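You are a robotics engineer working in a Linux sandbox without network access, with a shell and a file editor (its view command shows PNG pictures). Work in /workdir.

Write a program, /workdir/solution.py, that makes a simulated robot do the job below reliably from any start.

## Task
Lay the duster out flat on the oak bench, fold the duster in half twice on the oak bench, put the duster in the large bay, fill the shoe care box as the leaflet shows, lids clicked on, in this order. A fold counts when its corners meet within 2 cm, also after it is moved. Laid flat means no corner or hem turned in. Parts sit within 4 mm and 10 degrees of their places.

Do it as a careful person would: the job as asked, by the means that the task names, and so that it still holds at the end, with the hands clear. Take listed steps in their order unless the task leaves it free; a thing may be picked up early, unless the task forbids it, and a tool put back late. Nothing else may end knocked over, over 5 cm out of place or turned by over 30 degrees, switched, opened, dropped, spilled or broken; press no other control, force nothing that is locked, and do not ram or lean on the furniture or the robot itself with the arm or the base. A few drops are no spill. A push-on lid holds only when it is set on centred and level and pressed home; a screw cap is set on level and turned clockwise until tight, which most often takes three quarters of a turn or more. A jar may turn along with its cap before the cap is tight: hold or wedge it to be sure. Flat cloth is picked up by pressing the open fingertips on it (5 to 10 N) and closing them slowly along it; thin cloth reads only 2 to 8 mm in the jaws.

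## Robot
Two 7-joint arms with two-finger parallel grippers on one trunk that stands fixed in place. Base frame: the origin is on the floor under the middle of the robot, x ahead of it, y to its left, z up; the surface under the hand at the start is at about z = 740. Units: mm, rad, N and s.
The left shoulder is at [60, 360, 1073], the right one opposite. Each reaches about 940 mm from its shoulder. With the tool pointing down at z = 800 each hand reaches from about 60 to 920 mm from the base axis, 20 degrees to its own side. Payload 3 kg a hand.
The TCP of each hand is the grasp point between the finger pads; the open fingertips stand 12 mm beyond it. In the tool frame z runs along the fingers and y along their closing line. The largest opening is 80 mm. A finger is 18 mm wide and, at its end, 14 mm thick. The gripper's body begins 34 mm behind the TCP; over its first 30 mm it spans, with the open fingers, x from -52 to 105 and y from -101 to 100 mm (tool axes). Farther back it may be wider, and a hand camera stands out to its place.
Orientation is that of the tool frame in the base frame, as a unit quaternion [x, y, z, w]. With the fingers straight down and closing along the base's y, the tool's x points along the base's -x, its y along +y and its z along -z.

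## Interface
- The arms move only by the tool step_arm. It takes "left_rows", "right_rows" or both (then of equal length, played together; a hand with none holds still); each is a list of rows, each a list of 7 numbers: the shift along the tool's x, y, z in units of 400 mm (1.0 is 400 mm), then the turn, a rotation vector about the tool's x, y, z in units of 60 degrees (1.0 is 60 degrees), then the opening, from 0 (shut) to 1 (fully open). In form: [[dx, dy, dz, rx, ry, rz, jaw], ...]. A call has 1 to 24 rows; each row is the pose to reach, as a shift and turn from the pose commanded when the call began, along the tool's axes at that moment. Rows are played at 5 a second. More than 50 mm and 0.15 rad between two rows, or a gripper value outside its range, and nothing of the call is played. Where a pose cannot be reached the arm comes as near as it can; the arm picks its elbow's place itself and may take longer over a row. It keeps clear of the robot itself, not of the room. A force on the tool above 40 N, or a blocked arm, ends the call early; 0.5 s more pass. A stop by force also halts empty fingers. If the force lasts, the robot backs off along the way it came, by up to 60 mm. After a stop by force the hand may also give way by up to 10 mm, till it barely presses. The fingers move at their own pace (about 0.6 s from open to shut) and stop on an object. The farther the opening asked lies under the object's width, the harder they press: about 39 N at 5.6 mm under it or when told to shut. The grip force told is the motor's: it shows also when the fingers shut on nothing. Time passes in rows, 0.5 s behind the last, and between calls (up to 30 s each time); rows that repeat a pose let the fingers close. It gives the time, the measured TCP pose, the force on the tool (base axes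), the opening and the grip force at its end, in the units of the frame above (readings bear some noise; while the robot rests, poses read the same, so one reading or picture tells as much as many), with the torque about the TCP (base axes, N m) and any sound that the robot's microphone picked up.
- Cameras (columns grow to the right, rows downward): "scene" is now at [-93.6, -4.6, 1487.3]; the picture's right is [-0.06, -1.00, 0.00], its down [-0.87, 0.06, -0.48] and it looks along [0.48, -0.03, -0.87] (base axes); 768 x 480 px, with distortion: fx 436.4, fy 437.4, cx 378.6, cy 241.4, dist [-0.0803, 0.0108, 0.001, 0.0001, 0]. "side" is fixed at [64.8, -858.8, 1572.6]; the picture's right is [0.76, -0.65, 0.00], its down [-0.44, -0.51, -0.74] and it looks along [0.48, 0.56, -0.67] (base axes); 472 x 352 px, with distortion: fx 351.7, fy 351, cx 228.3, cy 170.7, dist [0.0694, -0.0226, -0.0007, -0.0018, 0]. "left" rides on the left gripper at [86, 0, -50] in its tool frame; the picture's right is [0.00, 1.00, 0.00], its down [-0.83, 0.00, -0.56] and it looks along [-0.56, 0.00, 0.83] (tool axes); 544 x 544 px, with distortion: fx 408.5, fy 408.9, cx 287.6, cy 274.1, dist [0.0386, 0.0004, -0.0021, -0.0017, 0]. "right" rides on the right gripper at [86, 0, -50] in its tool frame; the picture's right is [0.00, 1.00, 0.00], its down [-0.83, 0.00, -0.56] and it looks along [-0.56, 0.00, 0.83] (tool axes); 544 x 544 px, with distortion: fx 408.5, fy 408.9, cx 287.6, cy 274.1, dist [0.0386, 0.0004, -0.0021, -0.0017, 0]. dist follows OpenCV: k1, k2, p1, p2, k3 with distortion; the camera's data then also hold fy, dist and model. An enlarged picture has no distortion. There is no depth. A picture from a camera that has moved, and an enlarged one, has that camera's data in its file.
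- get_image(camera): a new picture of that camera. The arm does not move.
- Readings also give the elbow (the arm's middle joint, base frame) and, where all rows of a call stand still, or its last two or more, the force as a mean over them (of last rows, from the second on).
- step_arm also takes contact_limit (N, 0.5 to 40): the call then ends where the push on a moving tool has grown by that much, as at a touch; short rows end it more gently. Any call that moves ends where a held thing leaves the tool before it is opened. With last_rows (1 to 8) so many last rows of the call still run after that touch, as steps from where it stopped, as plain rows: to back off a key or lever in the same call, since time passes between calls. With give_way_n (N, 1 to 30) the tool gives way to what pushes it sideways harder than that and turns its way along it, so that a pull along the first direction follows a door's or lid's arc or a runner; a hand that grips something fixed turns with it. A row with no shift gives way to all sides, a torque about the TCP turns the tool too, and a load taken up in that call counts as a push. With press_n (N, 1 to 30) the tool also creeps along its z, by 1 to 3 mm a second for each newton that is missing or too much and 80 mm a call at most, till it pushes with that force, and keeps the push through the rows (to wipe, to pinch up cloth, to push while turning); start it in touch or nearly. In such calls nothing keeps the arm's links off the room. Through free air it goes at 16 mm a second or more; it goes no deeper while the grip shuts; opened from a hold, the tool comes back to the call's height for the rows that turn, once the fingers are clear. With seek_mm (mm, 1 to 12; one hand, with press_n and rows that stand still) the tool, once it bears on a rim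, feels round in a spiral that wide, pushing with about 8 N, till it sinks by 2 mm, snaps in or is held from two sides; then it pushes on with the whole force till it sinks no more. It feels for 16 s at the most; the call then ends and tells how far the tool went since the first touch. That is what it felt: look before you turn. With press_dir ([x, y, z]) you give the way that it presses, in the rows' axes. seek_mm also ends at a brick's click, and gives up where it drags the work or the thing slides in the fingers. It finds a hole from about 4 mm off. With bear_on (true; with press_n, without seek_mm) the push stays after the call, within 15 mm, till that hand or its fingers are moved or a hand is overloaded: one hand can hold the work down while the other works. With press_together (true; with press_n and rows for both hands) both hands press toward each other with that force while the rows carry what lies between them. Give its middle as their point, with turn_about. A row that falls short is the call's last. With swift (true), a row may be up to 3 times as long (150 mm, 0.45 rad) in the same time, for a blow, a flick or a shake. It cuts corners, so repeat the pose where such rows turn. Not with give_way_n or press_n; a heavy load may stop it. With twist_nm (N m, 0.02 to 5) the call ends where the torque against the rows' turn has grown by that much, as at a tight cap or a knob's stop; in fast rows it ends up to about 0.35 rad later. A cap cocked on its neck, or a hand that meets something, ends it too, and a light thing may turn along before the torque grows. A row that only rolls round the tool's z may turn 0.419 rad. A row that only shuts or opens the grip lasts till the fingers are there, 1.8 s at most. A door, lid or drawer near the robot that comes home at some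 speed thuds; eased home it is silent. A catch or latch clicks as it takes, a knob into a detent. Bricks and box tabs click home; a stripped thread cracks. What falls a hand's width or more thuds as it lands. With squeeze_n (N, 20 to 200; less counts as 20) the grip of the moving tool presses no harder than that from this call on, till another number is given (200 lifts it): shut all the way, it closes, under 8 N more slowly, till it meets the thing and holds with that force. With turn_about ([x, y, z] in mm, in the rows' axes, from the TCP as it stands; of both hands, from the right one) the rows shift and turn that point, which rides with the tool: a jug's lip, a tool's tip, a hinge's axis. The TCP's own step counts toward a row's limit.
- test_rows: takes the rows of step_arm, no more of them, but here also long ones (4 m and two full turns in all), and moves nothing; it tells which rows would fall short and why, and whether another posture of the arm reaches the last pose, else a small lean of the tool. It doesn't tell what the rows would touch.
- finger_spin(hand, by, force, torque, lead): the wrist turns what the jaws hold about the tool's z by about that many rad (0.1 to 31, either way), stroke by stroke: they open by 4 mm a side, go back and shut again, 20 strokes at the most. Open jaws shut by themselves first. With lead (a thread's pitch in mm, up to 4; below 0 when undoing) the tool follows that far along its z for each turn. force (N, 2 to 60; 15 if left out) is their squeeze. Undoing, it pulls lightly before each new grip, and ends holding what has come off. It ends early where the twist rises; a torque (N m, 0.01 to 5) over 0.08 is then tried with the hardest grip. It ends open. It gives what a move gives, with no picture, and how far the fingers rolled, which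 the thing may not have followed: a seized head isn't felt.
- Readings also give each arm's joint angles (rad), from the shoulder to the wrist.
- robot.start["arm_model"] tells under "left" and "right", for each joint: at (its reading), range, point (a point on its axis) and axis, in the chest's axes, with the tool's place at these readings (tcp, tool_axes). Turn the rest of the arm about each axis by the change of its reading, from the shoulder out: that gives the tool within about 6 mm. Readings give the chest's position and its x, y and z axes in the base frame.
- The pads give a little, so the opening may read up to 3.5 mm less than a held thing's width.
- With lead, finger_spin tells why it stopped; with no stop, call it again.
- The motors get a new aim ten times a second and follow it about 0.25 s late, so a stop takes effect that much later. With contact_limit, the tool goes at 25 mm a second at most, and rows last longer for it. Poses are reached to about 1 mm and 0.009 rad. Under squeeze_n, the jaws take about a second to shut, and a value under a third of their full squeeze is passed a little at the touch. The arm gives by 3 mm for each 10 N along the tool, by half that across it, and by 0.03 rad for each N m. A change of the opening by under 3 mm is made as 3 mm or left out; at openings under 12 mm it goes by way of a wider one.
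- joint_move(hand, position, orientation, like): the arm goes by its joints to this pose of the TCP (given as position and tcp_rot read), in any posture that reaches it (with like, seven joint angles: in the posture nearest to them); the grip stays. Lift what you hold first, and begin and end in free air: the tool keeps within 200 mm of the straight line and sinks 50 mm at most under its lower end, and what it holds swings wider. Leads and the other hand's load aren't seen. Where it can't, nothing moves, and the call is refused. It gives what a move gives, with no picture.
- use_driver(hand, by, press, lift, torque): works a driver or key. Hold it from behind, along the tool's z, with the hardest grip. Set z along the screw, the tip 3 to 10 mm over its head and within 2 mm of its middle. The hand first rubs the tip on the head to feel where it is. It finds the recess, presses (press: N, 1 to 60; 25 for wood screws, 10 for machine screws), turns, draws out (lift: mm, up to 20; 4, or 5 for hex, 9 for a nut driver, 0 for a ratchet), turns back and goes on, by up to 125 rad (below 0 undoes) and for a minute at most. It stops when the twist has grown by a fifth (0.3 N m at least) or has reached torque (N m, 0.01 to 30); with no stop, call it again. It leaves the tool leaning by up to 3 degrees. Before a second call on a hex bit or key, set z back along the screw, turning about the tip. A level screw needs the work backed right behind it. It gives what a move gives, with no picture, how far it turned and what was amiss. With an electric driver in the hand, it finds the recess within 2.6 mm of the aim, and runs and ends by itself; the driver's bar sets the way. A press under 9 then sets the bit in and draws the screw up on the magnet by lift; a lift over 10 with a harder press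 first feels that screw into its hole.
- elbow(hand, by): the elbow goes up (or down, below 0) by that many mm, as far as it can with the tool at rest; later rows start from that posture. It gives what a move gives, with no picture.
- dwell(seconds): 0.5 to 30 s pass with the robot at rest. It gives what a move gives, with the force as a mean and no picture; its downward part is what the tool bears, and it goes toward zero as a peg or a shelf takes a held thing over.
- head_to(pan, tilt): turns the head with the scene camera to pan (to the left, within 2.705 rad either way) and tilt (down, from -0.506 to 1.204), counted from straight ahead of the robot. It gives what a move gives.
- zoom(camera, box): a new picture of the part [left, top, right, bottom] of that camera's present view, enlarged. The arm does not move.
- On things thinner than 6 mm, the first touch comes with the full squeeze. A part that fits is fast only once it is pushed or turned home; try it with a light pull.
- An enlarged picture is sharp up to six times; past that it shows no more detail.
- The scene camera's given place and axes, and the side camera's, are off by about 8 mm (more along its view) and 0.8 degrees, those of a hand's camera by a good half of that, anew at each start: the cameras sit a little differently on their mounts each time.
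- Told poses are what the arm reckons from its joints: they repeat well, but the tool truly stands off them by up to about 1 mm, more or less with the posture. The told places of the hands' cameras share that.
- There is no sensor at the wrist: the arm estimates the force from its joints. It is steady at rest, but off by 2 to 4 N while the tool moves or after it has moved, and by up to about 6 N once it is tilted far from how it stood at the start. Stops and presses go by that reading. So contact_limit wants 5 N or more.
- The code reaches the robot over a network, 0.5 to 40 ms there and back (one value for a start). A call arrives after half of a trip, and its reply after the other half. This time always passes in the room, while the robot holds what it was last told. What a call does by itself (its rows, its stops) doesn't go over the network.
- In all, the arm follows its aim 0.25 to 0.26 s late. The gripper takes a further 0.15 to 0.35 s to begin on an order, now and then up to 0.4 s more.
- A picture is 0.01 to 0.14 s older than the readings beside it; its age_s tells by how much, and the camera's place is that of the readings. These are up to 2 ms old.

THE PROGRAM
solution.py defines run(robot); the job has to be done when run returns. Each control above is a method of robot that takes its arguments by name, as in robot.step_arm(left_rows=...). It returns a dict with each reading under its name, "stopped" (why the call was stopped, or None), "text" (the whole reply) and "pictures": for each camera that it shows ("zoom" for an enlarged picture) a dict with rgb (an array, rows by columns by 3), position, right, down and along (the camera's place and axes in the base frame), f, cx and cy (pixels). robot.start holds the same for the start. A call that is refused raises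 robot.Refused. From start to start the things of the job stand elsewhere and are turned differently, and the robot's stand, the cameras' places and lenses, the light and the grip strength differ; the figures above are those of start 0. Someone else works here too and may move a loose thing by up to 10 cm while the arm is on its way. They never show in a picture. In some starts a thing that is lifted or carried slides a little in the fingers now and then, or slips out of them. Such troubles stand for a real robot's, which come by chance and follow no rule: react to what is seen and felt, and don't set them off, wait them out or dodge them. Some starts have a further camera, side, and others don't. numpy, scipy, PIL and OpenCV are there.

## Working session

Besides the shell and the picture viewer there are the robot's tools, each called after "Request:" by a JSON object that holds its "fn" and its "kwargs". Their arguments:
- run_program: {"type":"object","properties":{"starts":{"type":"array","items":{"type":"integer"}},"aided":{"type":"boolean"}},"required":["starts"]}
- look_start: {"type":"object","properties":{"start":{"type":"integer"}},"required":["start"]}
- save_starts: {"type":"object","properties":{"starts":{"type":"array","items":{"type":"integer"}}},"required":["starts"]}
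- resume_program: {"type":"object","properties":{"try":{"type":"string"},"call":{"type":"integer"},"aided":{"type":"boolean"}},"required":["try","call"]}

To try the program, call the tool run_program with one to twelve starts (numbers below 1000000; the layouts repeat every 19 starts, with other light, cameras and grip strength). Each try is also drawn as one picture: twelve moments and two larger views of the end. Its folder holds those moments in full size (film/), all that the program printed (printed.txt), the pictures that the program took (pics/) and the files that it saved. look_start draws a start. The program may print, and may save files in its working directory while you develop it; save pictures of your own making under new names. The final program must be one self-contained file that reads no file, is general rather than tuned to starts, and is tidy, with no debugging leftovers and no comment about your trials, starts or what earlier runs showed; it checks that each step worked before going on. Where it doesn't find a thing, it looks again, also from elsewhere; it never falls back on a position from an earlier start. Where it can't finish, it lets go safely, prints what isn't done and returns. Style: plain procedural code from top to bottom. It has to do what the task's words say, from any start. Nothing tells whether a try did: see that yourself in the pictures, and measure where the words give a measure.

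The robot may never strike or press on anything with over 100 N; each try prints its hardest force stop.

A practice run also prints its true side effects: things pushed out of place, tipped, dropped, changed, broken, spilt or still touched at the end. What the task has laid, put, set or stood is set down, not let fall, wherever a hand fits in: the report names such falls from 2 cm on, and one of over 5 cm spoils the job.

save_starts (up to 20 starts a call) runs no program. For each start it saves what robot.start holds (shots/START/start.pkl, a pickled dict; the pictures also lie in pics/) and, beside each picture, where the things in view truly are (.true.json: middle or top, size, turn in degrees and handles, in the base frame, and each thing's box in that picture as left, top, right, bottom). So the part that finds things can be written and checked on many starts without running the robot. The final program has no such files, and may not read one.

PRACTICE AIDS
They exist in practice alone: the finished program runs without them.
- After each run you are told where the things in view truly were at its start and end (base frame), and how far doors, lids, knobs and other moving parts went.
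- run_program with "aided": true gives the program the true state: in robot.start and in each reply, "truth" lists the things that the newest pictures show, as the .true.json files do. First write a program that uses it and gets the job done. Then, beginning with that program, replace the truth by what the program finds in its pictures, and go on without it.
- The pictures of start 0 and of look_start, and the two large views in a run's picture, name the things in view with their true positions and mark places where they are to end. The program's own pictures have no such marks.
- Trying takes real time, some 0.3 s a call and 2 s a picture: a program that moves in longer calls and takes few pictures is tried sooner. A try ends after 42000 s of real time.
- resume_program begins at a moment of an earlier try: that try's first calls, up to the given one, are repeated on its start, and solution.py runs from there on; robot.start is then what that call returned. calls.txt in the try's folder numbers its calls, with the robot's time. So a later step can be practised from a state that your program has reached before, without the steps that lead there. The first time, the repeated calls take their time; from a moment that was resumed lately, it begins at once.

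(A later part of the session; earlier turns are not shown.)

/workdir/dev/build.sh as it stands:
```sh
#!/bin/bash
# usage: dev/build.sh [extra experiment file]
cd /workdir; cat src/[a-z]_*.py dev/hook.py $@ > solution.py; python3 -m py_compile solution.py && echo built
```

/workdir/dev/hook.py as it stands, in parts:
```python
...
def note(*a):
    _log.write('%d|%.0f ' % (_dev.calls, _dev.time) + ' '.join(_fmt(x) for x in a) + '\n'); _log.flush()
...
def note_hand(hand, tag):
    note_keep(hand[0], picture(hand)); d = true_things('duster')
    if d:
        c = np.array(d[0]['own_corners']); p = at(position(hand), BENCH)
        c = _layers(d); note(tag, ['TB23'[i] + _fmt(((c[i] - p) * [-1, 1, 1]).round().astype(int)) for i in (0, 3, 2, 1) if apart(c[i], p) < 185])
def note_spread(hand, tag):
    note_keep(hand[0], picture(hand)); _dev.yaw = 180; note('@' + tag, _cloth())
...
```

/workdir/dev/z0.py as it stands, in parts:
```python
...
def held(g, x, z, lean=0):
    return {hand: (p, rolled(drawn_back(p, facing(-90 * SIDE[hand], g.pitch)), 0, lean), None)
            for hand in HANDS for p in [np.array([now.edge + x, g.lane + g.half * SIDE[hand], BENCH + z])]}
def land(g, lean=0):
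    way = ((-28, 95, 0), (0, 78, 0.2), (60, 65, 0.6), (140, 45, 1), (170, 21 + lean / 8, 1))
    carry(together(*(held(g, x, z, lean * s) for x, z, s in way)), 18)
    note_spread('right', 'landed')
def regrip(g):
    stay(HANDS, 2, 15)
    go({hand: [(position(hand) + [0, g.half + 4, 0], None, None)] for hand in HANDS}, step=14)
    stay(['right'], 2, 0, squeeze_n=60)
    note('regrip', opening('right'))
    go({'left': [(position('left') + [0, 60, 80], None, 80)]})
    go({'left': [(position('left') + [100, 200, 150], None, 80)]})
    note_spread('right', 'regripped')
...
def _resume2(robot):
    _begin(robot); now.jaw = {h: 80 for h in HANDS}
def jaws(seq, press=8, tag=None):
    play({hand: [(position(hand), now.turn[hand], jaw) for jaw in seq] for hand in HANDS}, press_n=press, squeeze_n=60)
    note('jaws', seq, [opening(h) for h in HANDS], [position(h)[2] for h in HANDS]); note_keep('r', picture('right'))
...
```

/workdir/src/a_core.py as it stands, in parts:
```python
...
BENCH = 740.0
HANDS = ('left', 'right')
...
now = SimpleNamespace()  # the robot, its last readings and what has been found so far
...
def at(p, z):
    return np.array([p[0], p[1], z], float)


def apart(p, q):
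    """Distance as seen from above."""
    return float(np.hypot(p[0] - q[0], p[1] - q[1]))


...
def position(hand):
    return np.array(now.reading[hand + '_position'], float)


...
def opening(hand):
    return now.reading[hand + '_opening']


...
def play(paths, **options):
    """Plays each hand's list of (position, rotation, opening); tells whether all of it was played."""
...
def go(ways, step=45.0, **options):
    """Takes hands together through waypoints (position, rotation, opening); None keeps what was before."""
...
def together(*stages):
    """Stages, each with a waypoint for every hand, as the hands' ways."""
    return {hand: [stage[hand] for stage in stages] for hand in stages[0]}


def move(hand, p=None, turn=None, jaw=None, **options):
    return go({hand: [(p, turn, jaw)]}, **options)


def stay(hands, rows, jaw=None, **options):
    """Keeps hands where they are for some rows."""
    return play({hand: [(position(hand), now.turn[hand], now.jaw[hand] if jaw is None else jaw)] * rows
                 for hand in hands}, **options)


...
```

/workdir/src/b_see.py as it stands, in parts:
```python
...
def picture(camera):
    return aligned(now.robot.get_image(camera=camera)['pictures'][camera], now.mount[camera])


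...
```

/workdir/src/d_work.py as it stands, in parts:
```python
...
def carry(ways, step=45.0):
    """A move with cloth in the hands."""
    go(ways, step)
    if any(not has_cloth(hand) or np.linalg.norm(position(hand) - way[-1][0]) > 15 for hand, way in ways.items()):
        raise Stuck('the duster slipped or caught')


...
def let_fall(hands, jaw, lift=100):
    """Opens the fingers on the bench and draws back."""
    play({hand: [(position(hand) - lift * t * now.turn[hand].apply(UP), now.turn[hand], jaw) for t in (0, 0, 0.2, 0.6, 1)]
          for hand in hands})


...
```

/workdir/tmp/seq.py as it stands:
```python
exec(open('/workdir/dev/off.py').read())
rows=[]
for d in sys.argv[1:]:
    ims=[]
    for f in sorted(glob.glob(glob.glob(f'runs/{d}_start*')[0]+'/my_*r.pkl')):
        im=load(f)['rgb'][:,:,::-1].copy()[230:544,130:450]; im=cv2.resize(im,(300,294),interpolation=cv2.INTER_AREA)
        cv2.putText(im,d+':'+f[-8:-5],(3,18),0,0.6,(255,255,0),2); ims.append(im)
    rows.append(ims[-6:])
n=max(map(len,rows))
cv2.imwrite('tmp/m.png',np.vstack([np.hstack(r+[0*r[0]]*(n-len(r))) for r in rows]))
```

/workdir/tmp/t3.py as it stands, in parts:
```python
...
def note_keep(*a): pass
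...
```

Request:
{"fn": "resume_program", "kwargs": {"try": "070_start517", "call": 97, "aided": true}}

```text
start 517: the program ran to its end; ended at 160 s after 11 calls; force stops 0; side effects: sc cloth is still touched; picture: runs/076_start517/film.png
truly, at the start (base frame, mm): duster middle [489.0, 12.0, 758.0], its own corners [[554.0, -77.0, 757.0], [499.0, -24.0, 741.0], [414.0, 29.0, 741.0], [452.0, -86.0, 746.0]], 27% lying open; oak bench top [695.0, -12.0, 740.0], turned -90.0 degrees; large bay top [537.0, -342.0, 748.0], turned -97.0 degrees; shoe care box middle [599.0, -350.0, 758.0], turned -97.0 degrees; polish tin middle [510.0, 244.0, 755.0], turned -90.0 degrees; polish tin middle [510.0, 394.0, 755.0], turned -90.0 degrees; polish tin middle [510.0, 319.0, 755.0], turned -90.0 degrees; polish dauber middle [725.0, 339.0, 790.0], turned -90.0 degrees; polish dauber middle [725.0, 399.0, 790.0], turned -90.0 degrees; shining brush middle [668.0, 279.0, 763.0], turned -90.0 degrees; polish lid middle [595.0, 319.0, 750.0], turned -90.0 degrees; polish lid middle [595.0, 244.0, 750.0], turned -90.0 degrees; polish lid middle [595.0, 394.0, 750.0], turned -90.0 degrees; polish tray middle [610.0, 319.0, 756.0], turned -90.0 degrees; shoe care leaflet middle [825.0, -12.0, 873.0], turned -90.0 degrees
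truly, at the end (base frame, mm): duster middle [480.0, 25.0, 850.0], its own corners [[486.0, -43.0, 776.0], [506.0, -44.0, 791.0], [467.0, -48.0, 789.0], [479.0, -37.0, 777.0]], 7% lying open; oak bench top [695.0, -12.0, 740.0], turned -90.0 degrees; large bay top [537.0, -342.0, 748.0], turned -97.0 degrees; shoe care box middle [599.0, -350.0, 758.0], turned -97.0 degrees; polish tin middle [510.0, 244.0, 755.0], turned -90.0 degrees; polish tin middle [510.0, 394.0, 755.0], turned -90.0 degrees; polish tin middle [510.0, 319.0, 755.0], turned -90.0 degrees; polish dauber middle [725.0, 339.0, 790.0], turned -90.0 degrees; polish dauber middle [725.0, 399.0, 790.0], turned -90.0 degrees; shining brush middle [668.0, 279.0, 763.0], turned -90.0 degrees; polish lid middle [595.0, 319.0, 750.0], turned -90.0 degrees; polish lid middle [595.0, 244.0, 750.0], turned -90.0 degrees; polish lid middle [595.0, 394.0, 750.0], turned -90.0 degrees; polish tray middle [610.0, 319.0, 756.0], turned -90.0 degrees; shoe care leaflet middle [825.0, -12.0, 873.0], turned -90.0 degrees
```

```bash
cd /workdir; d=$(ls -dt runs/* | head -1); echo $d; cut -c1-160 $d/log.txt; cat tmp/v.txt
```

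```text
runs/076_start517
0|0 V 0
4|151 jaws [80,13] [12.9,11.9] [755.4,756.1]
8|158 clamped [3.8,4.2]
11|160 hang [T[-26,-10,51],3[-6,-9,36],2[1,-3,37],B[13,-14,49]]
11|160 END real 211.5
1
```

Request:
{"fn": "resume_program", "kwargs": {"try": "070_start517", "call": 97, "aided": true}}

```text
start 517: the program ran to its end; ended at 159 s after 10 calls; force stops 0; side effects: sc cloth is still touched; picture: runs/077_start517/film.png
truly, at the start (base frame, mm): duster middle [489.0, 12.0, 758.0], its own corners [[554.0, -77.0, 757.0], [499.0, -24.0, 741.0], [414.0, 29.0, 741.0], [452.0, -86.0, 746.0]], 27% lying open; oak bench top [695.0, -12.0, 740.0], turned -90.0 degrees; large bay top [537.0, -342.0, 748.0], turned -97.0 degrees; shoe care box middle [599.0, -350.0, 758.0], turned -97.0 degrees; polish tin middle [510.0, 244.0, 755.0], turned -90.0 degrees; polish tin middle [510.0, 394.0, 755.0], turned -90.0 degrees; polish tin middle [510.0, 319.0, 755.0], turned -90.0 degrees; polish dauber middle [725.0, 339.0, 790.0], turned -90.0 degrees; polish dauber middle [725.0, 399.0, 790.0], turned -90.0 degrees; shining brush middle [668.0, 279.0, 763.0], turned -90.0 degrees; polish lid middle [595.0, 319.0, 750.0], turned -90.0 degrees; polish lid middle [595.0, 244.0, 750.0], turned -90.0 degrees; polish lid middle [595.0, 394.0, 750.0], turned -90.0 degrees; polish tray middle [610.0, 319.0, 756.0], turned -90.0 degrees; shoe care leaflet middle [825.0, -12.0, 873.0], turned -90.0 degrees
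truly, at the end (base frame, mm): duster middle [483.0, 26.0, 758.0], its own corners [[573.0, -47.0, 741.0], [572.0, -40.0, 754.0], [397.0, -48.0, 742.0], [400.0, -49.0, 741.0]], 32% lying open; oak bench top [695.0, -12.0, 740.0], turned -90.0 degrees; large bay top [537.0, -342.0, 748.0], turned -97.0 degrees; shoe care box middle [599.0, -350.0, 758.0], turned -97.0 degrees; polish tin middle [510.0, 244.0, 755.0], turned -90.0 degrees; polish tin middle [510.0, 394.0, 755.0], turned -90.0 degrees; polish tin middle [510.0, 319.0, 755.0], turned -90.0 degrees; polish dauber middle [725.0, 339.0, 790.0], turned -90.0 degrees; polish dauber middle [725.0, 399.0, 790.0], turned -90.0 degrees; shining brush middle [668.0, 279.0, 763.0], turned -90.0 degrees; polish lid middle [595.0, 319.0, 750.0], turned -90.0 degrees; polish lid middle [595.0, 244.0, 750.0], turned -90.0 degrees; polish lid middle [595.0, 394.0, 750.0], turned -90.0 degrees; polish tray middle [610.0, 319.0, 756.0], turned -90.0 degrees; shoe care leaflet middle [825.0, -12.0, 873.0], turned -90.0 degrees
```

Request:
{"fn": "resume_program", "kwargs": {"try": "070_start517", "call": 97, "aided": true}}

```text
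start 517: the program ran to its end; ended at 157 s after 12 calls; force stops 0; side effects: sc cloth is still touched; picture: runs/078_start517/film.png
truly, at the start (base frame, mm): duster middle [489.0, 12.0, 758.0], its own corners [[554.0, -77.0, 757.0], [499.0, -24.0, 741.0], [414.0, 29.0, 741.0], [452.0, -86.0, 746.0]], 27% lying open; oak bench top [695.0, -12.0, 740.0], turned -90.0 degrees; large bay top [537.0, -342.0, 748.0], turned -97.0 degrees; shoe care box middle [599.0, -350.0, 758.0], turned -97.0 degrees; polish tin middle [510.0, 244.0, 755.0], turned -90.0 degrees; polish tin middle [510.0, 394.0, 755.0], turned -90.0 degrees; polish tin middle [510.0, 319.0, 755.0], turned -90.0 degrees; polish dauber middle [725.0, 339.0, 790.0], turned -90.0 degrees; polish dauber middle [725.0, 399.0, 790.0], turned -90.0 degrees; shining brush middle [668.0, 279.0, 763.0], turned -90.0 degrees; polish lid middle [595.0, 319.0, 750.0], turned -90.0 degrees; polish lid middle [595.0, 244.0, 750.0], turned -90.0 degrees; polish lid middle [595.0, 394.0, 750.0], turned -90.0 degrees; polish tray middle [610.0, 319.0, 756.0], turned -90.0 degrees; shoe care leaflet middle [825.0, -12.0, 873.0], turned -90.0 degrees
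truly, at the end (base frame, mm): duster middle [482.0, 26.0, 848.0], its own corners [[486.0, -38.0, 770.0], [506.0, -40.0, 786.0], [468.0, -47.0, 787.0], [484.0, -31.0, 770.0]], 6% lying open; oak bench top [695.0, -12.0, 740.0], turned -90.0 degrees; large bay top [537.0, -342.0, 748.0], turned -97.0 degrees; shoe care box middle [599.0, -350.0, 758.0], turned -97.0 degrees; polish tin middle [510.0, 244.0, 755.0], turned -90.0 degrees; polish tin middle [510.0, 394.0, 755.0], turned -90.0 degrees; polish tin middle [510.0, 319.0, 755.0], turned -90.0 degrees; polish dauber middle [725.0, 339.0, 790.0], turned -90.0 degrees; polish dauber middle [725.0, 399.0, 790.0], turned -90.0 degrees; shining brush middle [668.0, 279.0, 763.0], turned -90.0 degrees; polish lid middle [595.0, 319.0, 750.0], turned -90.0 degrees; polish lid middle [595.0, 244.0, 750.0], turned -90.0 degrees; polish lid middle [595.0, 394.0, 750.0], turned -90.0 degrees; polish tray middle [610.0, 319.0, 756.0], turned -90.0 degrees; shoe care leaflet middle [825.0, -12.0, 873.0], turned -90.0 degrees
```

```bash
cd /workdir; for d in $(ls -dt runs/* | head -2); do echo $d; cut -c1-160 $d/log.txt; done; python3 tmp/seq.py 076 077 078
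```

```text
runs/078_start517
0|0 V 2
5|152 jaws [80,13] [10.8,12.2] [755.3,754.9]
9|155 clamped [3.5,3.5]
12|157 hang [T[-25,-13,47],3[-6,-11,30],2[-4,-4,30],B[14,-20,47]]
12|157 END real 108.5
runs/077_start517
0|0 V 1
3|150   TEXT the left forearm leant on something, up to 9 N / stopped in row 2 (left hand): the held thing left the tool; the commanded pose is now the measured
3|150 jaws [80,13] [11.2,10.5] [755.9,756.9]
7|158 clamped [3.8,4.5]
9|159   TEXT stopped in row 4 (left hand): the arm was blocked (arm near the other arm); the commanded pose is now the measured one
9|159   miss left [-0.50,-1.0,-115.8] 0.00
9|159   miss right [-0.70,1.1,-115.4] 0.00
10|159 hang [T[-89,-18,14],3[-90,-24,1],2[83,-26,1],B[86,-26,2]]
10|159 END real 156.7
```

View /workdir/tmp/m.png

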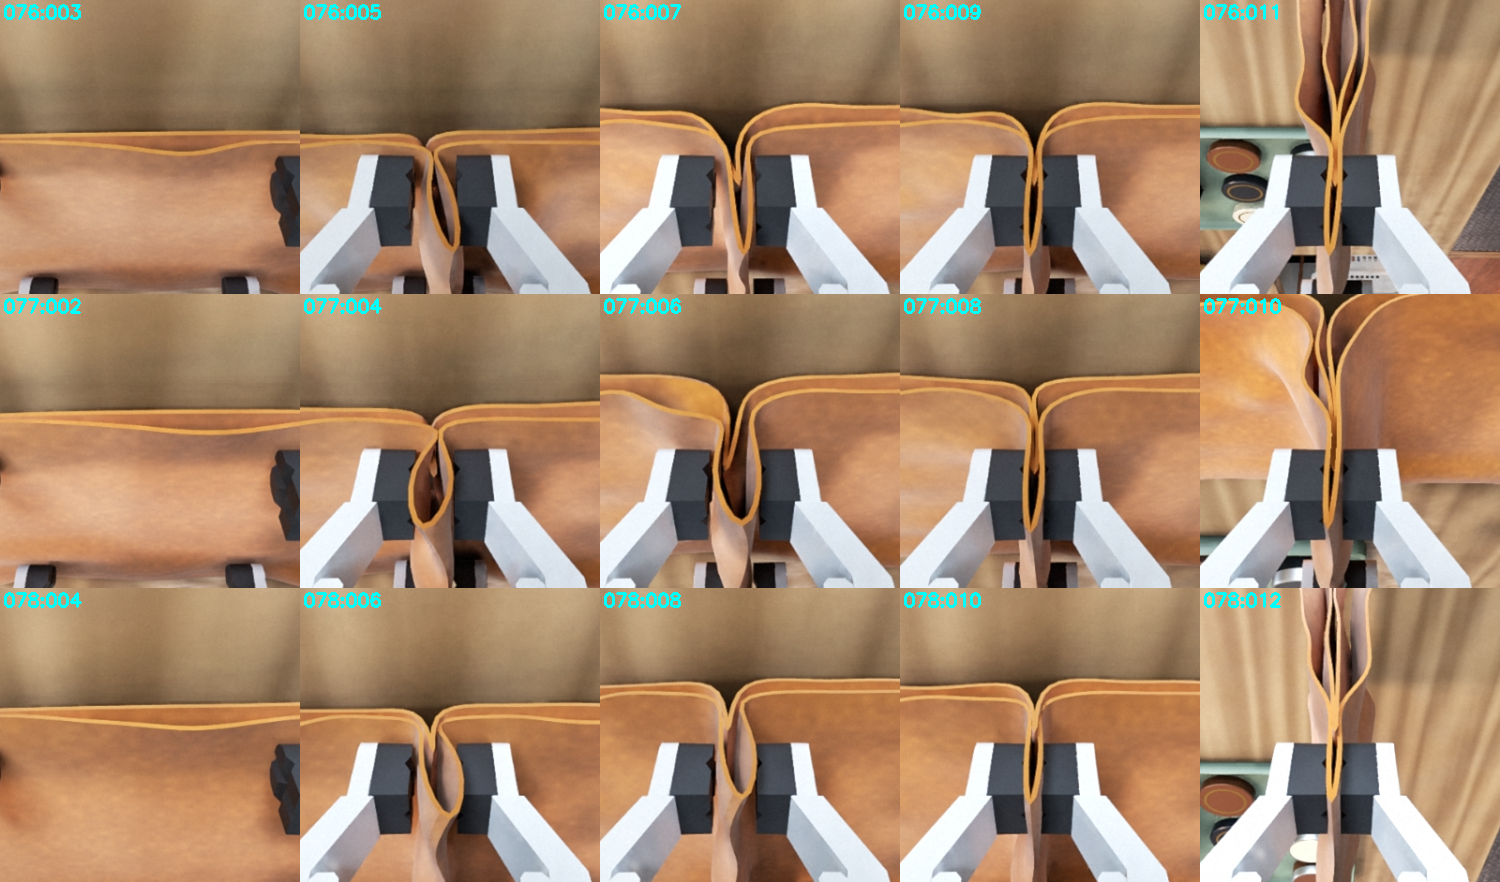

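```bash
cd /workdir
cat >> dev/z0.py <<'E'
def one(hand, seq, press=8):
    play({hand: [(position(hand), now.turn[hand], jaw) for jaw in seq]}, press_n=press, squeeze_n=60)
    note('jaws', hand, seq, opening(hand), position(hand)[2]); note_keep('r', picture('right'))
def clamp(hand, z=28):
    move(hand, at(position(hand), BENCH + z), None, max(13, opening(hand))); stay([hand], 3, 0, squeeze_n=60); note('clamped', hand, opening(hand))
def hang():
    note_keep('r', picture('right'))
    go({hand: [(at(position(hand), BENCH + z), None, None) for z in (70, 180)] for hand in HANDS}, 25)
    note_hand('right', 'hang')
E
cat > dev/z1.py <<'E'
def main(robot):
    _resume2(robot); v = int(open('/workdir/tmp/v.txt').read()); open('/workdir/tmp/v.txt', 'w').write(str(v + 1)); note('V', v)
    stay(HANDS, 6, press_n=8)
    if v == 1: jaws((80, 48))
    one('left', (now.jaw['left'], 13)); clamp('left'); move('left', at(position('left'), BENCH + 60), step=12); note_keep('r', picture('right'))
    one('right', (now.jaw['right'],) * 2 + (13,)); clamp('right'); hang()
E
echo 0 > tmp/v.txt; dev/build.sh dev/z0.py dev/z1.py
```

```text
built
```

Request:
{"fn": "resume_program", "kwargs": {"try": "070_start517", "call": 97, "aided": true}}

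```text
start 517: the program ran to its end; ended at 167 s after 14 calls; force stops 0; side effects: sc cloth is still touched; picture: runs/079_start517/film.png
truly, at the start (base frame, mm): duster middle [489.0, 12.0, 758.0], its own corners [[554.0, -77.0, 757.0], [499.0, -24.0, 741.0], [414.0, 29.0, 741.0], [452.0, -86.0, 746.0]], 27% lying open; oak bench top [695.0, -12.0, 740.0], turned -90.0 degrees; large bay top [537.0, -342.0, 748.0], turned -97.0 degrees; shoe care box middle [599.0, -350.0, 758.0], turned -97.0 degrees; polish tin middle [510.0, 244.0, 755.0], turned -90.0 degrees; polish tin middle [510.0, 394.0, 755.0], turned -90.0 degrees; polish tin middle [510.0, 319.0, 755.0], turned -90.0 degrees; polish dauber middle [725.0, 339.0, 790.0], turned -90.0 degrees; polish dauber middle [725.0, 399.0, 790.0], turned -90.0 degrees; shining brush middle [668.0, 279.0, 763.0], turned -90.0 degrees; polish lid middle [595.0, 319.0, 750.0], turned -90.0 degrees; polish lid middle [595.0, 244.0, 750.0], turned -90.0 degrees; polish lid middle [595.0, 394.0, 750.0], turned -90.0 degrees; polish tray middle [610.0, 319.0, 756.0], turned -90.0 degrees; shoe care leaflet middle [825.0, -12.0, 873.0], turned -90.0 degrees
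truly, at the end (base frame, mm): duster middle [479.0, 20.0, 855.0], its own corners [[500.0, -51.0, 787.0], [514.0, -33.0, 801.0], [469.0, -51.0, 798.0], [491.0, -45.0, 788.0]], 9% lying open; oak bench top [695.0, -12.0, 740.0], turned -90.0 degrees; large bay top [537.0, -342.0, 748.0], turned -97.0 degrees; shoe care box middle [599.0, -350.0, 758.0], turned -97.0 degrees; polish tin middle [510.0, 244.0, 755.0], turned -90.0 degrees; polish tin middle [510.0, 394.0, 755.0], turned -90.0 degrees; polish tin middle [510.0, 319.0, 755.0], turned -90.0 degrees; polish dauber middle [725.0, 339.0, 790.0], turned -90.0 degrees; polish dauber middle [725.0, 399.0, 790.0], turned -90.0 degrees; shining brush middle [668.0, 279.0, 763.0], turned -90.0 degrees; polish lid middle [595.0, 319.0, 750.0], turned -90.0 degrees; polish lid middle [595.0, 244.0, 750.0], turned -90.0 degrees; polish lid middle [595.0, 394.0, 750.0], turned -90.0 degrees; polish tray middle [610.0, 319.0, 756.0], turned -90.0 degrees; shoe care leaflet middle [825.0, -12.0, 873.0], turned -90.0 degrees
```

Request:
{"fn": "resume_program", "kwargs": {"try": "070_start517", "call": 97, "aided": true}}

```text
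start 517: the program ran to its end; ended at 163 s after 16 calls; force stops 0; side effects: sc cloth is still touched; picture: runs/080_start517/film.png
truly, at the start (base frame, mm): duster middle [489.0, 12.0, 758.0], its own corners [[554.0, -77.0, 757.0], [499.0, -24.0, 741.0], [414.0, 29.0, 741.0], [452.0, -86.0, 746.0]], 27% lying open; oak bench top [695.0, -12.0, 740.0], turned -90.0 degrees; large bay top [537.0, -342.0, 748.0], turned -97.0 degrees; shoe care box middle [599.0, -350.0, 758.0], turned -97.0 degrees; polish tin middle [510.0, 244.0, 755.0], turned -90.0 degrees; polish tin middle [510.0, 394.0, 755.0], turned -90.0 degrees; polish tin middle [510.0, 319.0, 755.0], turned -90.0 degrees; polish dauber middle [725.0, 339.0, 790.0], turned -90.0 degrees; polish dauber middle [725.0, 399.0, 790.0], turned -90.0 degrees; shining brush middle [668.0, 279.0, 763.0], turned -90.0 degrees; polish lid middle [595.0, 319.0, 750.0], turned -90.0 degrees; polish lid middle [595.0, 244.0, 750.0], turned -90.0 degrees; polish lid middle [595.0, 394.0, 750.0], turned -90.0 degrees; polish tray middle [610.0, 319.0, 756.0], turned -90.0 degrees; shoe care leaflet middle [825.0, -12.0, 873.0], turned -90.0 degrees
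truly, at the end (base frame, mm): duster middle [479.0, 22.0, 856.0], its own corners [[488.0, -58.0, 796.0], [511.0, -43.0, 806.0], [473.0, -52.0, 800.0], [483.0, -52.0, 798.0]], 8% lying open; oak bench top [695.0, -12.0, 740.0], turned -90.0 degrees; large bay top [537.0, -342.0, 748.0], turned -97.0 degrees; shoe care box middle [599.0, -350.0, 758.0], turned -97.0 degrees; polish tin middle [510.0, 244.0, 755.0], turned -90.0 degrees; polish tin middle [510.0, 394.0, 755.0], turned -90.0 degrees; polish tin middle [510.0, 319.0, 755.0], turned -90.0 degrees; polish dauber middle [725.0, 339.0, 790.0], turned -90.0 degrees; polish dauber middle [725.0, 399.0, 790.0], turned -90.0 degrees; shining brush middle [668.0, 279.0, 763.0], turned -90.0 degrees; polish lid middle [595.0, 319.0, 750.0], turned -90.0 degrees; polish lid middle [595.0, 244.0, 750.0], turned -90.0 degrees; polish lid middle [595.0, 394.0, 750.0], turned -90.0 degrees; polish tray middle [610.0, 319.0, 756.0], turned -90.0 degrees; shoe care leaflet middle [825.0, -12.0, 873.0], turned -90.0 degrees
```

```bash
cd /workdir; for d in $(ls -dt runs/* | head -2); do echo $d; cut -c1-160 $d/log.txt; done; python3 tmp/seq.py 079 080
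```

```text
runs/080_start517
0|0 V 1
2|150 jaws [80,48] [45.8,46.5] [755.5,756.2]
4|153 jaws left [48,13] 13.3 755.5
7|155 clamped left 3.8
10|158 jaws right [48,48,13] 10.8 756.5
13|161 clamped right 4.9
16|163 hang [T[-29,-17,66],3[-6,-32,56],2[-1,-26,58],B[9,-26,60]]
16|163 END real 180.1
runs/079_start517
0|0 V 0
2|150 jaws left [80,13] 11.5 755.5
5|153 clamped left 3.8
8|157   TEXT stopped in row 3 (right hand): the held thing left the tool; the commanded pose is now the measured one
8|157 jaws right [80,80,13] 12.9 757.2
11|164 clamped right 4.5
14|167 hang [T[-32,-8,61],3[-18,-26,47],2[-9,-20,48],B[13,-26,58]]
14|167 END real 184.6
```

View /workdir/tmp/m.png

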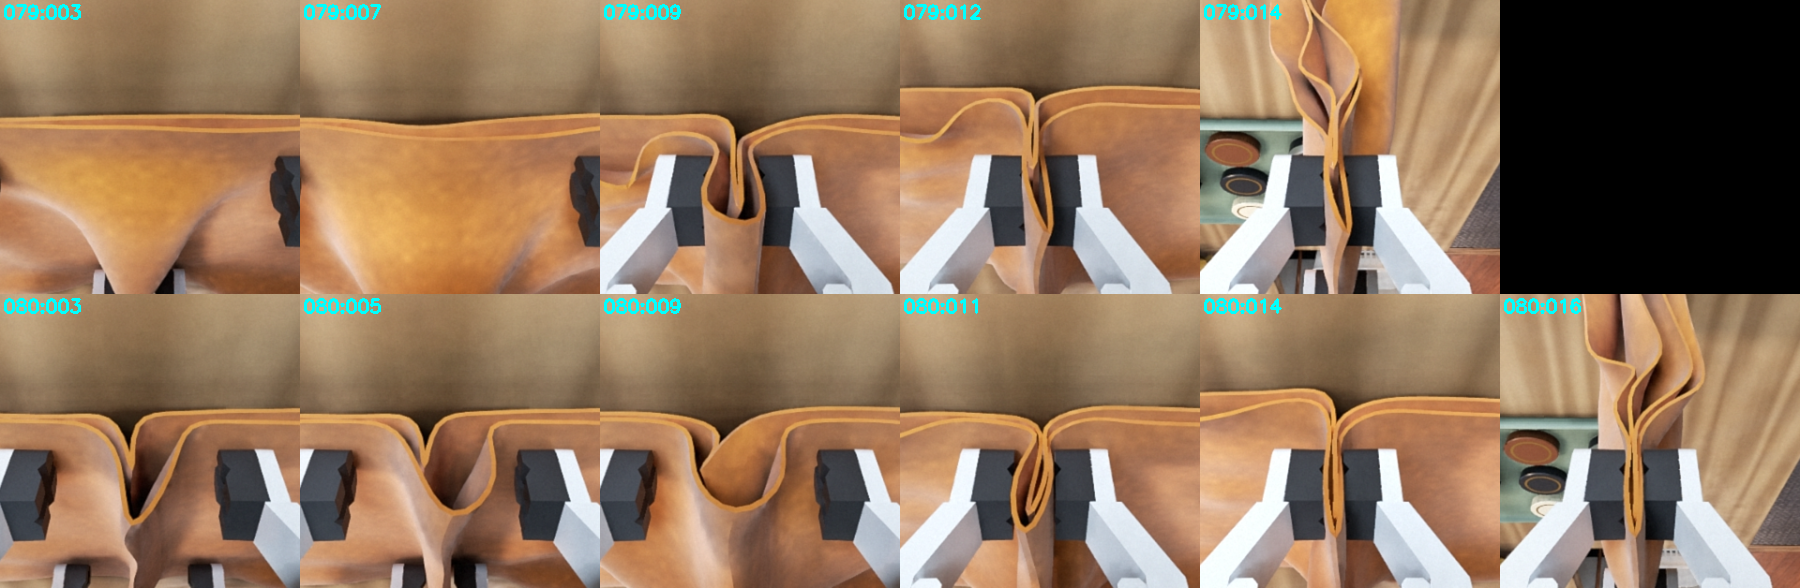

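```bash
cd /workdir
cat >> dev/z0.py <<'E'
def to_edge(edge):
    now.edge = edge
    g = SimpleNamespace(half=apart(position('left'), position('right')) / 2, lane=(position('left')[1] + position('right')[1]) / 2, pitch=10)
    x = position('left')[0] - edge
    carry(together(held(g, x, 90), held(g, x, 175), held(g, -28, 175)), 25); note_hand('right', 'hang')
    return g
E
cat > dev/z1.py <<'E'
def main(robot):
    _resume2(robot); v = int(open('/workdir/tmp/v.txt').read()); open('/workdir/tmp/v.txt', 'w').write(str(v + 1)); note('V', v)
    stay(HANDS, 6, press_n=8)
    jaws((80, (48, 56)[v]))
    one('left', (now.jaw['left'], 13)); clamp('left'); move('left', at(position('left'), BENCH + (60, 52)[v]), step=12); note_keep('r', picture('right'))
    one('right', (now.jaw['right'],) * 2 + (13,)); clamp('right', (28, 30)[v]); note_keep('r', picture('right'))
    g = to_edge(300); land(g); regrip(g); let_fall(['right'], 30); note_spread('right', 'free')
E
echo 0 > tmp/v.txt; dev/build.sh dev/z0.py dev/z1.py
```

```text
built
```

Request:
{"fn": "resume_program", "kwargs": {"try": "070_start517", "call": 97, "aided": true}}

```text
start 517: the program ran to its end; ended at 186 s after 26 calls; force stops 0; side effects: none; picture: runs/081_start517/film.png
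truly, at the start (base frame, mm): duster middle [489.0, 12.0, 758.0], its own corners [[554.0, -77.0, 757.0], [499.0, -24.0, 741.0], [414.0, 29.0, 741.0], [452.0, -86.0, 746.0]], 27% lying open; oak bench top [695.0, -12.0, 740.0], turned -90.0 degrees; large bay top [537.0, -342.0, 748.0], turned -97.0 degrees; shoe care box middle [599.0, -350.0, 758.0], turned -97.0 degrees; polish tin middle [510.0, 244.0, 755.0], turned -90.0 degrees; polish tin middle [510.0, 394.0, 755.0], turned -90.0 degrees; polish tin middle [510.0, 319.0, 755.0], turned -90.0 degrees; polish dauber middle [725.0, 339.0, 790.0], turned -90.0 degrees; polish dauber middle [725.0, 399.0, 790.0], turned -90.0 degrees; shining brush middle [668.0, 279.0, 763.0], turned -90.0 degrees; polish lid middle [595.0, 319.0, 750.0], turned -90.0 degrees; polish lid middle [595.0, 244.0, 750.0], turned -90.0 degrees; polish lid middle [595.0, 394.0, 750.0], turned -90.0 degrees; polish tray middle [610.0, 319.0, 756.0], turned -90.0 degrees; shoe care leaflet middle [825.0, -12.0, 873.0], turned -90.0 degrees
truly, at the end (base frame, mm): duster middle [422.0, 74.0, 744.0], its own corners [[362.0, -6.0, 742.0], [374.0, -7.0, 741.0], [357.0, 1.0, 745.0], [359.0, 0.0, 743.0]], 26% lying open; oak bench top [695.0, -12.0, 740.0], turned -90.0 degrees; large bay top [537.0, -342.0, 748.0], turned -97.0 degrees; shoe care box middle [599.0, -350.0, 758.0], turned -97.0 degrees; polish tin middle [510.0, 244.0, 755.0], turned -90.0 degrees; polish tin middle [510.0, 394.0, 755.0], turned -90.0 degrees; polish tin middle [510.0, 319.0, 755.0], turned -90.0 degrees; polish dauber middle [725.0, 339.0, 790.0], turned -90.0 degrees; polish dauber middle [725.0, 399.0, 790.0], turned -90.0 degrees; shining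 brush middle [668.0, 279.0, 763.0], turned -90.0 degrees; polish lid middle [595.0, 319.0, 750.0], turned -90.0 degrees; polish lid middle [595.0, 244.0, 750.0], turned -90.0 degrees; polish lid middle [595.0, 394.0, 750.0], turned -90.0 degrees; polish tray middle [610.0, 319.0, 756.0], turned -90.0 degrees; shoe care leaflet middle [825.0, -12.0, 873.0], turned -90.0 degrees; yellow t-shirt middle [792.0, 599.0, 772.0], its own corners (two of the hem, then the upper outer ends) [[871.0, 603.0, 741.0], [799.0, 595.0, 741.0], [743.0, 698.0, 741.0], [846.0, 522.0, 741.0]], the middle of its top edge [708.0, 622.0, 745.0], 20% lying open
```

Request:
{"fn": "resume_program", "kwargs": {"try": "070_start517", "call": 97, "aided": true}}

```text
start 517: the program ran to its end; ended at 190 s after 26 calls; force stops 0; side effects: none; picture: runs/082_start517/film.png
truly, at the start (base frame, mm): duster middle [489.0, 12.0, 758.0], its own corners [[554.0, -77.0, 757.0], [499.0, -24.0, 741.0], [414.0, 29.0, 741.0], [452.0, -86.0, 746.0]], 27% lying open; oak bench top [695.0, -12.0, 740.0], turned -90.0 degrees; large bay top [537.0, -342.0, 748.0], turned -97.0 degrees; shoe care box middle [599.0, -350.0, 758.0], turned -97.0 degrees; polish tin middle [510.0, 244.0, 755.0], turned -90.0 degrees; polish tin middle [510.0, 394.0, 755.0], turned -90.0 degrees; polish tin middle [510.0, 319.0, 755.0], turned -90.0 degrees; polish dauber middle [725.0, 339.0, 790.0], turned -90.0 degrees; polish dauber middle [725.0, 399.0, 790.0], turned -90.0 degrees; shining brush middle [668.0, 279.0, 763.0], turned -90.0 degrees; polish lid middle [595.0, 319.0, 750.0], turned -90.0 degrees; polish lid middle [595.0, 244.0, 750.0], turned -90.0 degrees; polish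 lid middle [595.0, 394.0, 750.0], turned -90.0 degrees; polish tray middle [610.0, 319.0, 756.0], turned -90.0 degrees; shoe care leaflet middle [825.0, -12.0, 873.0], turned -90.0 degrees
truly, at the end (base frame, mm): duster middle [423.0, 69.0, 744.0], its own corners [[358.0, -6.0, 742.0], [373.0, -10.0, 741.0], [359.0, -4.0, 747.0], [359.0, -6.0, 743.0]], 26% lying open; oak bench top [695.0, -12.0, 740.0], turned -90.0 degrees; large bay top [537.0, -342.0, 748.0], turned -97.0 degrees; shoe care box middle [599.0, -350.0, 758.0], turned -97.0 degrees; polish tin middle [510.0, 244.0, 755.0], turned -90.0 degrees; polish tin middle [510.0, 394.0, 755.0], turned -90.0 degrees; polish tin middle [510.0, 319.0, 755.0], turned -90.0 degrees; polish dauber middle [725.0, 339.0, 790.0], turned -90.0 degrees; polish dauber middle [725.0, 399.0, 790.0], turned -90.0 degrees; shining brush middle [668.0, 279.0, 763.0], turned -90.0 degrees; polish lid middle [595.0, 319.0, 750.0], turned -90.0 degrees; polish lid middle [595.0, 244.0, 750.0], turned -90.0 degrees; polish lid middle [595.0, 394.0, 750.0], turned -90.0 degrees; polish tray middle [610.0, 319.0, 756.0], turned -90.0 degrees; shoe care leaflet middle [825.0, -12.0, 873.0], turned -90.0 degrees; yellow t-shirt middle [792.0, 599.0, 772.0], its own corners (two of the hem, then the upper outer ends) [[871.0, 603.0, 741.0], [799.0, 595.0, 741.0], [743.0, 698.0, 741.0], [846.0, 522.0, 741.0]], the middle of its top edge [708.0, 622.0, 745.0], 20% lying open
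```

```bash
cd /workdir; for d in $(ls -dt runs/* | head -2); do echo $d; cut -c1-160 $d/log.txt; done; sed -i 's/ims\[-6:\]/ims[:6]/' tmp/seq.py; python3 tmp/seq.py 081 082
```

```text
runs/082_start517
0|0 V 1
2|150 jaws [80,56] [56.3,56.3] [755.4,756.4]
4|153 jaws left [56,13] 13.3 755.6
7|156 clamped left 3.8
10|160 jaws right [56,56,13] 13.3 756.4
13|167 clamped right 4.5
16|172 hang [T[-8,-23,58],3[10,-29,44],2[18,-24,50],B[32,-29,59]]
18|176 @landed SPREAD 16/16[[-15,-5,-1],[-5,-2,2],[-1,1,2]] z742
21|181 regrip 4.2
24|184 @regripped SPREAD 17/16[[-16,-4,-1],[-5,0,4],[-2,1,2]] z742
26|190 @free SPREAD 16/16[[-15,-4,-1],[-1,2,5],[-1,0,1]] z742
26|190 END real 552.5
runs/081_start517
0|0 V 0
2|150 jaws [80,48] [45.8,46.5] [755.5,756.2]
4|153 jaws left [48,13] 12.9 755.5
7|155 clamped left 3.8
10|159 jaws right [48,48,13] 12.9 756.2
13|162 clamped right 4.9
16|166 hang [T[-9,-23,62],3[22,-29,53],2[22,-21,55],B[37,-21,60]]
18|170 @landed SPREAD 16/16[[-12,-1,-1],[2,4,3],[2,6,2]] z742
21|180 regrip 6.6
24|184 @regripped SPREAD 16/16[[-12,-1,-1],[2,5,3],[2,6,1]] z742
26|186 @free SPREAD 19/19[[-12,-1,-1],[5,7,3],[3,6,1]] z742
26|186 END real 538.0
```

View /workdir/tmp/m.png

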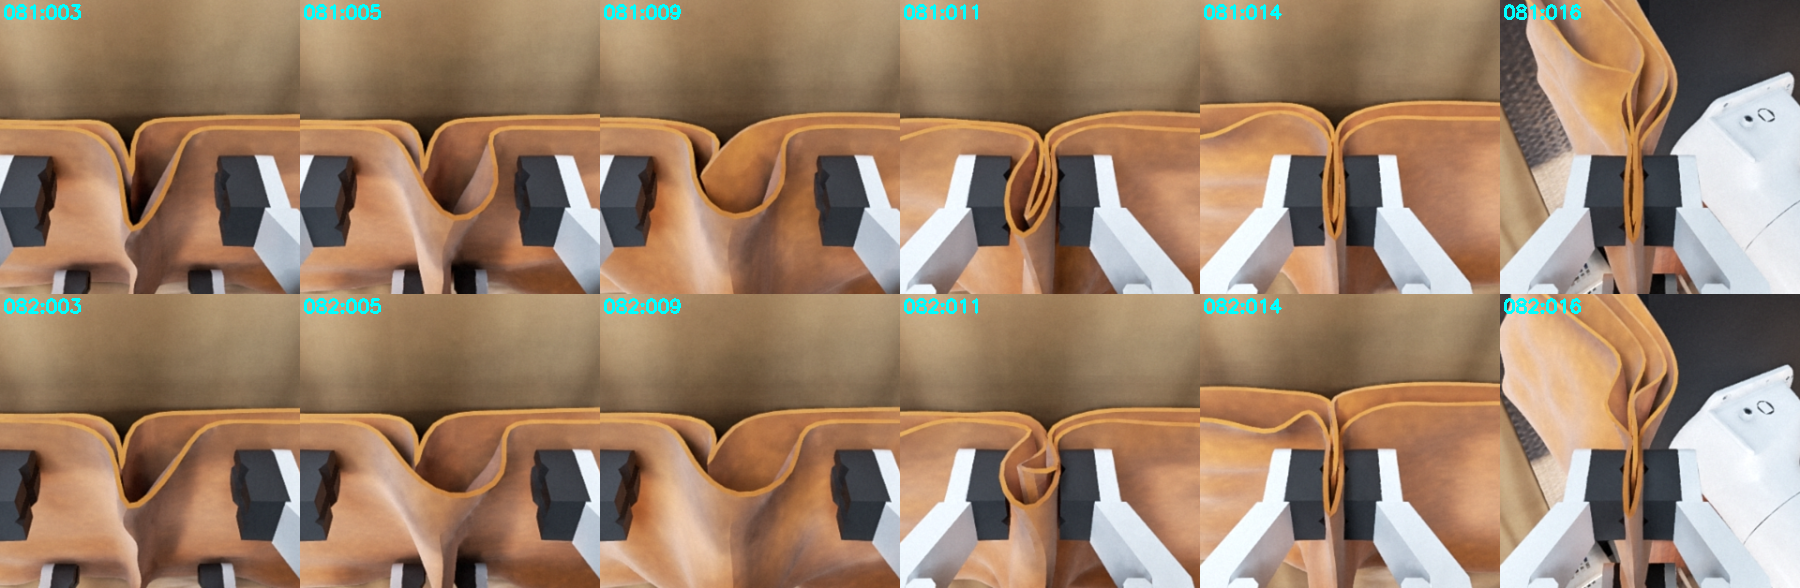

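```bash
cd /workdir; grep -nE "spot|found|mount" runs/071_start534/log.txt | cut -c1-420 | grep -v mount; grep -n "=====" runs/071_start534/log.txt; awk '/===== \[tin,cream/{f=1} f' runs/071_start534/log.txt | head -32 | cut -c1-190
```

```text
1:5|4 spot tin [81,78,64,41]
2:5|4 spot lid [74,67,62]
12:27|38 spot brush [55]
13:27|38 spot dauber [65,65]
14:27|38 found [679.9,-268.0,740.0,-8.1] [black,brown,cream] [black,cream] {('tin', 'black'): [560.6, 294.2, 765.8, 0.0], ('tin', 'brown'): [560.3, 443.9, 766.0, 0.0], ('tin', 'cream'): [641.3, 444.9, 759.5, 0.0], ('lid', 'black'): [645.6, 369.5, 755.0, 0.0], ('lid', 'brown'): [645.8, 294.5, 755.3, 0.0], ('lid', 'cream'): [645.5, 444.8, 754.9, 0.0], ('brush', 'brown'): [719.5, 328.8, 782.0, 88.6], ('dauber', 'cream')
61:152|228 ===== [tin,black]
76:183|269 ===== [tin,brown]
93:216|314 ===== [tin,cream]
216|314 ===== [tin,cream]
216|314 grip left [tin,cream] [30.0,0.00,0] 1.0
219|318 seen tin 10 0 score 0.48 moved [-2.3,-4.8,0.00,0.00] true-est [-79.0,-72.2,6.5] tilt 0
221|319 seen tin 4 0 score 0.41 moved [-1.9,-0.12,0.00,0.00] true-est [-77.1,-72.0,6.5] tilt 0
222|320 gripped 63.4 [0.50,0.04,4.6]
228|325 grip left [tin,cream] [40.0,0.00,0] 2.9
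231|328 seen tin 10 0 score 0.47 moved [3.1,-2.5,0.00,0.00] true-est [-82.1,-69.7,6.5] tilt 0
233|329 seen tin 4 0 score 0.46 moved [-3.5,0.19,0.00,0.00] true-est [-78.6,-69.8,6.5] tilt 0
235|332 gripped 55.0 [-0.36,0.04,0.04]
241|337 grip left [tin,cream] [65.0,0.00,0] 3.1
244|341 seen tin 10 0 score 0.50 moved [0.50,-1.1,0.00,0.00] true-est [-82.6,-68.6,6.5] tilt 0
246|342 seen tin 4 0 score 0.45 moved [-2.5,0.81,0.00,0.00] true-est [-80.1,-69.4,6.5] tilt 0
248|345 gripped 55.2 [-0.46,-0.09,0.04]
254|351 grip left [tin,cream] [70.0,0.00,0] 3.1
257|356 seen tin 10 0 score 0.50 moved [-2.5,1.6,0.00,0.00] true-est [-80.1,-70.2,6.5] tilt 0
259|358 seen tin 4 0 score 0.42 moved [-1.2,-0.62,0.00,0.00] true-est [-78.8,-69.6,6.5] tilt 0
261|360 gripped 55.2 [0.04,-0.22,0.04]
267|366 grip left [tin,cream] [50.0,0.00,0] 3.4
270|369 seen tin 10 0 score 0.47 moved [-1.9,-0.75,0.00,0.00] true-est [-78.2,-69.5,6.5] tilt 0
272|370 seen tin 4 0 score 0.43 moved [-2.4,0.56,0.00,0.00] true-est [-75.7,-70.0,6.5] tilt 0
274|374 gripped 55.0 [0.22,0.43,-0.36]
280|379 grip left [tin,cream] [45.0,0.00,0] 3.4
283|382 seen tin 10 0 score 0.47 moved [-0.88,0.19,0.00,0.00] true-est [-77.3,-69.7,6.5] tilt 0
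285|384 seen tin 4 0 score 0.46 moved [0.75,-0.75,0.00,0.00] true-est [-78.1,-68.9,6.5] tilt 0
287|386 gripped 55.4 [-0.61,-0.46,-0.06]
293|391 grip left [tin,cream] [40.0,0.00,0] 3.4
296|394 seen tin 10 0 score 0.48 moved [1.0,0.25,0.00,0.00] true-est [-78.3,-69.9,6.5] tilt 0
298|396 seen tin 4 0 score 0.42 moved [-3.3,0.12,0.00,0.00] true-est [-75.0,-70.0,6.5] tilt 0
300|399 gripped 55.0 [0.29,-0.41,0.34]
306|403 grip left [tin,cream] [45.0,0.00,0] 3.2
309|407 seen tin 10 0 score 0.46 moved [-1.2,-1.5,0.00,0.00] true-est [-77.1,-68.4,6.5] tilt 0
311|408 seen tin 4 0 score 0.43 moved [-0.75,-0.88,0.00,0.00] true-est [-76.4,-67.5,6.5] tilt 0
```

```bash
cd /workdir && awk '/===== \[lid,brown/{f=1} f' runs/071_start536/log.txt | head -24 | cut -c1-190; grep -E "found" runs/071_start536/log.txt | cut -c1-600; grep -cE "search|doubt" runs/071_start536/log.txt; ls runs/071_start536/pics | tail -12
```

```text
297|421 ===== [lid,brown]
297|421 grip left [lid,brown] [40.0,0.00,0] 2.5
300|424 heights 755.0 [0.38,0.43,0.51,0.75,0.84,0.73,0.52,0.42,0.43,0.38,0.34,0.26,0.29]
300|424 seen lid 10 0 score 0.79 moved [0.25,-0.56,0.00,0.00] true-est [-0.66,1.5,0.00] tilt 0
302|426 seen lid 4 0 score 0.77 moved [-0.06,0.38,0.00,0.00] true-est [-0.60,1.2,0.00] tilt 0
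303|427 gripped 67.2 [1.1,-0.45,7.0]
309|432 grip left [lid,brown] [40.0,0.00,0] 1.8
312|436 seen lid 10 0 score 0.79 moved [-0.69,0.44,0.00,0.00] true-est [0.03,1.1,0.00] tilt 0
314|438 seen lid 4 0 score 0.77 moved [0.19,0.00,0.00,0.00] true-est [-0.16,1.1,0.00] tilt 0
315|439 gripped 67.2 [-0.17,0.51,7.0]
321|444 grip left [lid,brown] [40.0,0.00,0] 3.3
324|448 seen lid 10 0 score 0.79 moved [0.12,-0.19,0.00,0.00] true-est [-0.10,1.3,0.00] tilt 0
326|449 seen lid 4 0 score 0.76 moved [0.50,0.00,0.00,0.00] true-est [-0.60,1.3,0.00] tilt 0
327|450 gripped 67.2 [0.50,-0.00,7.1]
333|455 grip left [lid,brown] [40.0,0.00,0] 1.3
336|459 seen lid 10 0 score 0.79 moved [0.19,0.00,0.00,0.00] true-est [-0.29,1.3,0.00] tilt 0
338|461 seen lid 4 0 score 0.76 moved [0.12,0.12,0.00,0.00] true-est [-0.41,1.2,0.00] tilt 0
339|462 gripped 67.2 [0.51,-0.00,7.3]
345|466 grip left [lid,brown] [40.0,0.00,0] 3.0
348|470 seen lid 10 0 score 0.78 moved [0.06,0.25,0.00,0.00] true-est [-0.35,1.0,0.00] tilt 0
350|471 seen lid 4 0 score 0.77 moved [-0.06,0.00,0.00,0.00] true-est [-0.29,1.0,0.00] tilt 0
351|472 gripped 67.2 [-0.25,-0.45,7.4]
357|478 grip left [lid,brown] [40.0,0.00,0] 1.7
360|482 seen lid 10 0 score 0.78 moved [0.06,-0.25,0.00,0.00] true-est [-0.41,1.3,0.00] tilt 0
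28|37 found [597.8,-350.1,740.0,-6.0] [black,brown,cream] [black,cream] {('tin', 'black'): [509.9, 242.3, 765.8, 0.0], ('tin', 'brown'): [509.5, 391.8, 765.9, 0.0], ('tin', 'cream'): [509.6, 317.1, 765.9, 0.0], ('lid', 'cream'): [594.3, 392.0, 755.2, 0.0], ('lid', 'black'): [594.4, 317.4, 755.3, 0.0], ('lid', 'brown'): [594.6, 242.6, 755.3, 0.0], ('brush', 'brown'): [666.3, 274.6, 782.0, 88.9], ('dauber', 'cream'): [722.9, 396.4, 835.0, 27.1], ('dauber', 'black'): [723.4, 336.9, 835.0, 23.5]}
4
464_zoom.json
464_zoom.png
467_left.json
467_left.png
469_left.json
469_left.png
474_scene.json
474_scene.png
475_zoom.json
475_zoom.png
476_zoom.json
476_zoom.png
```

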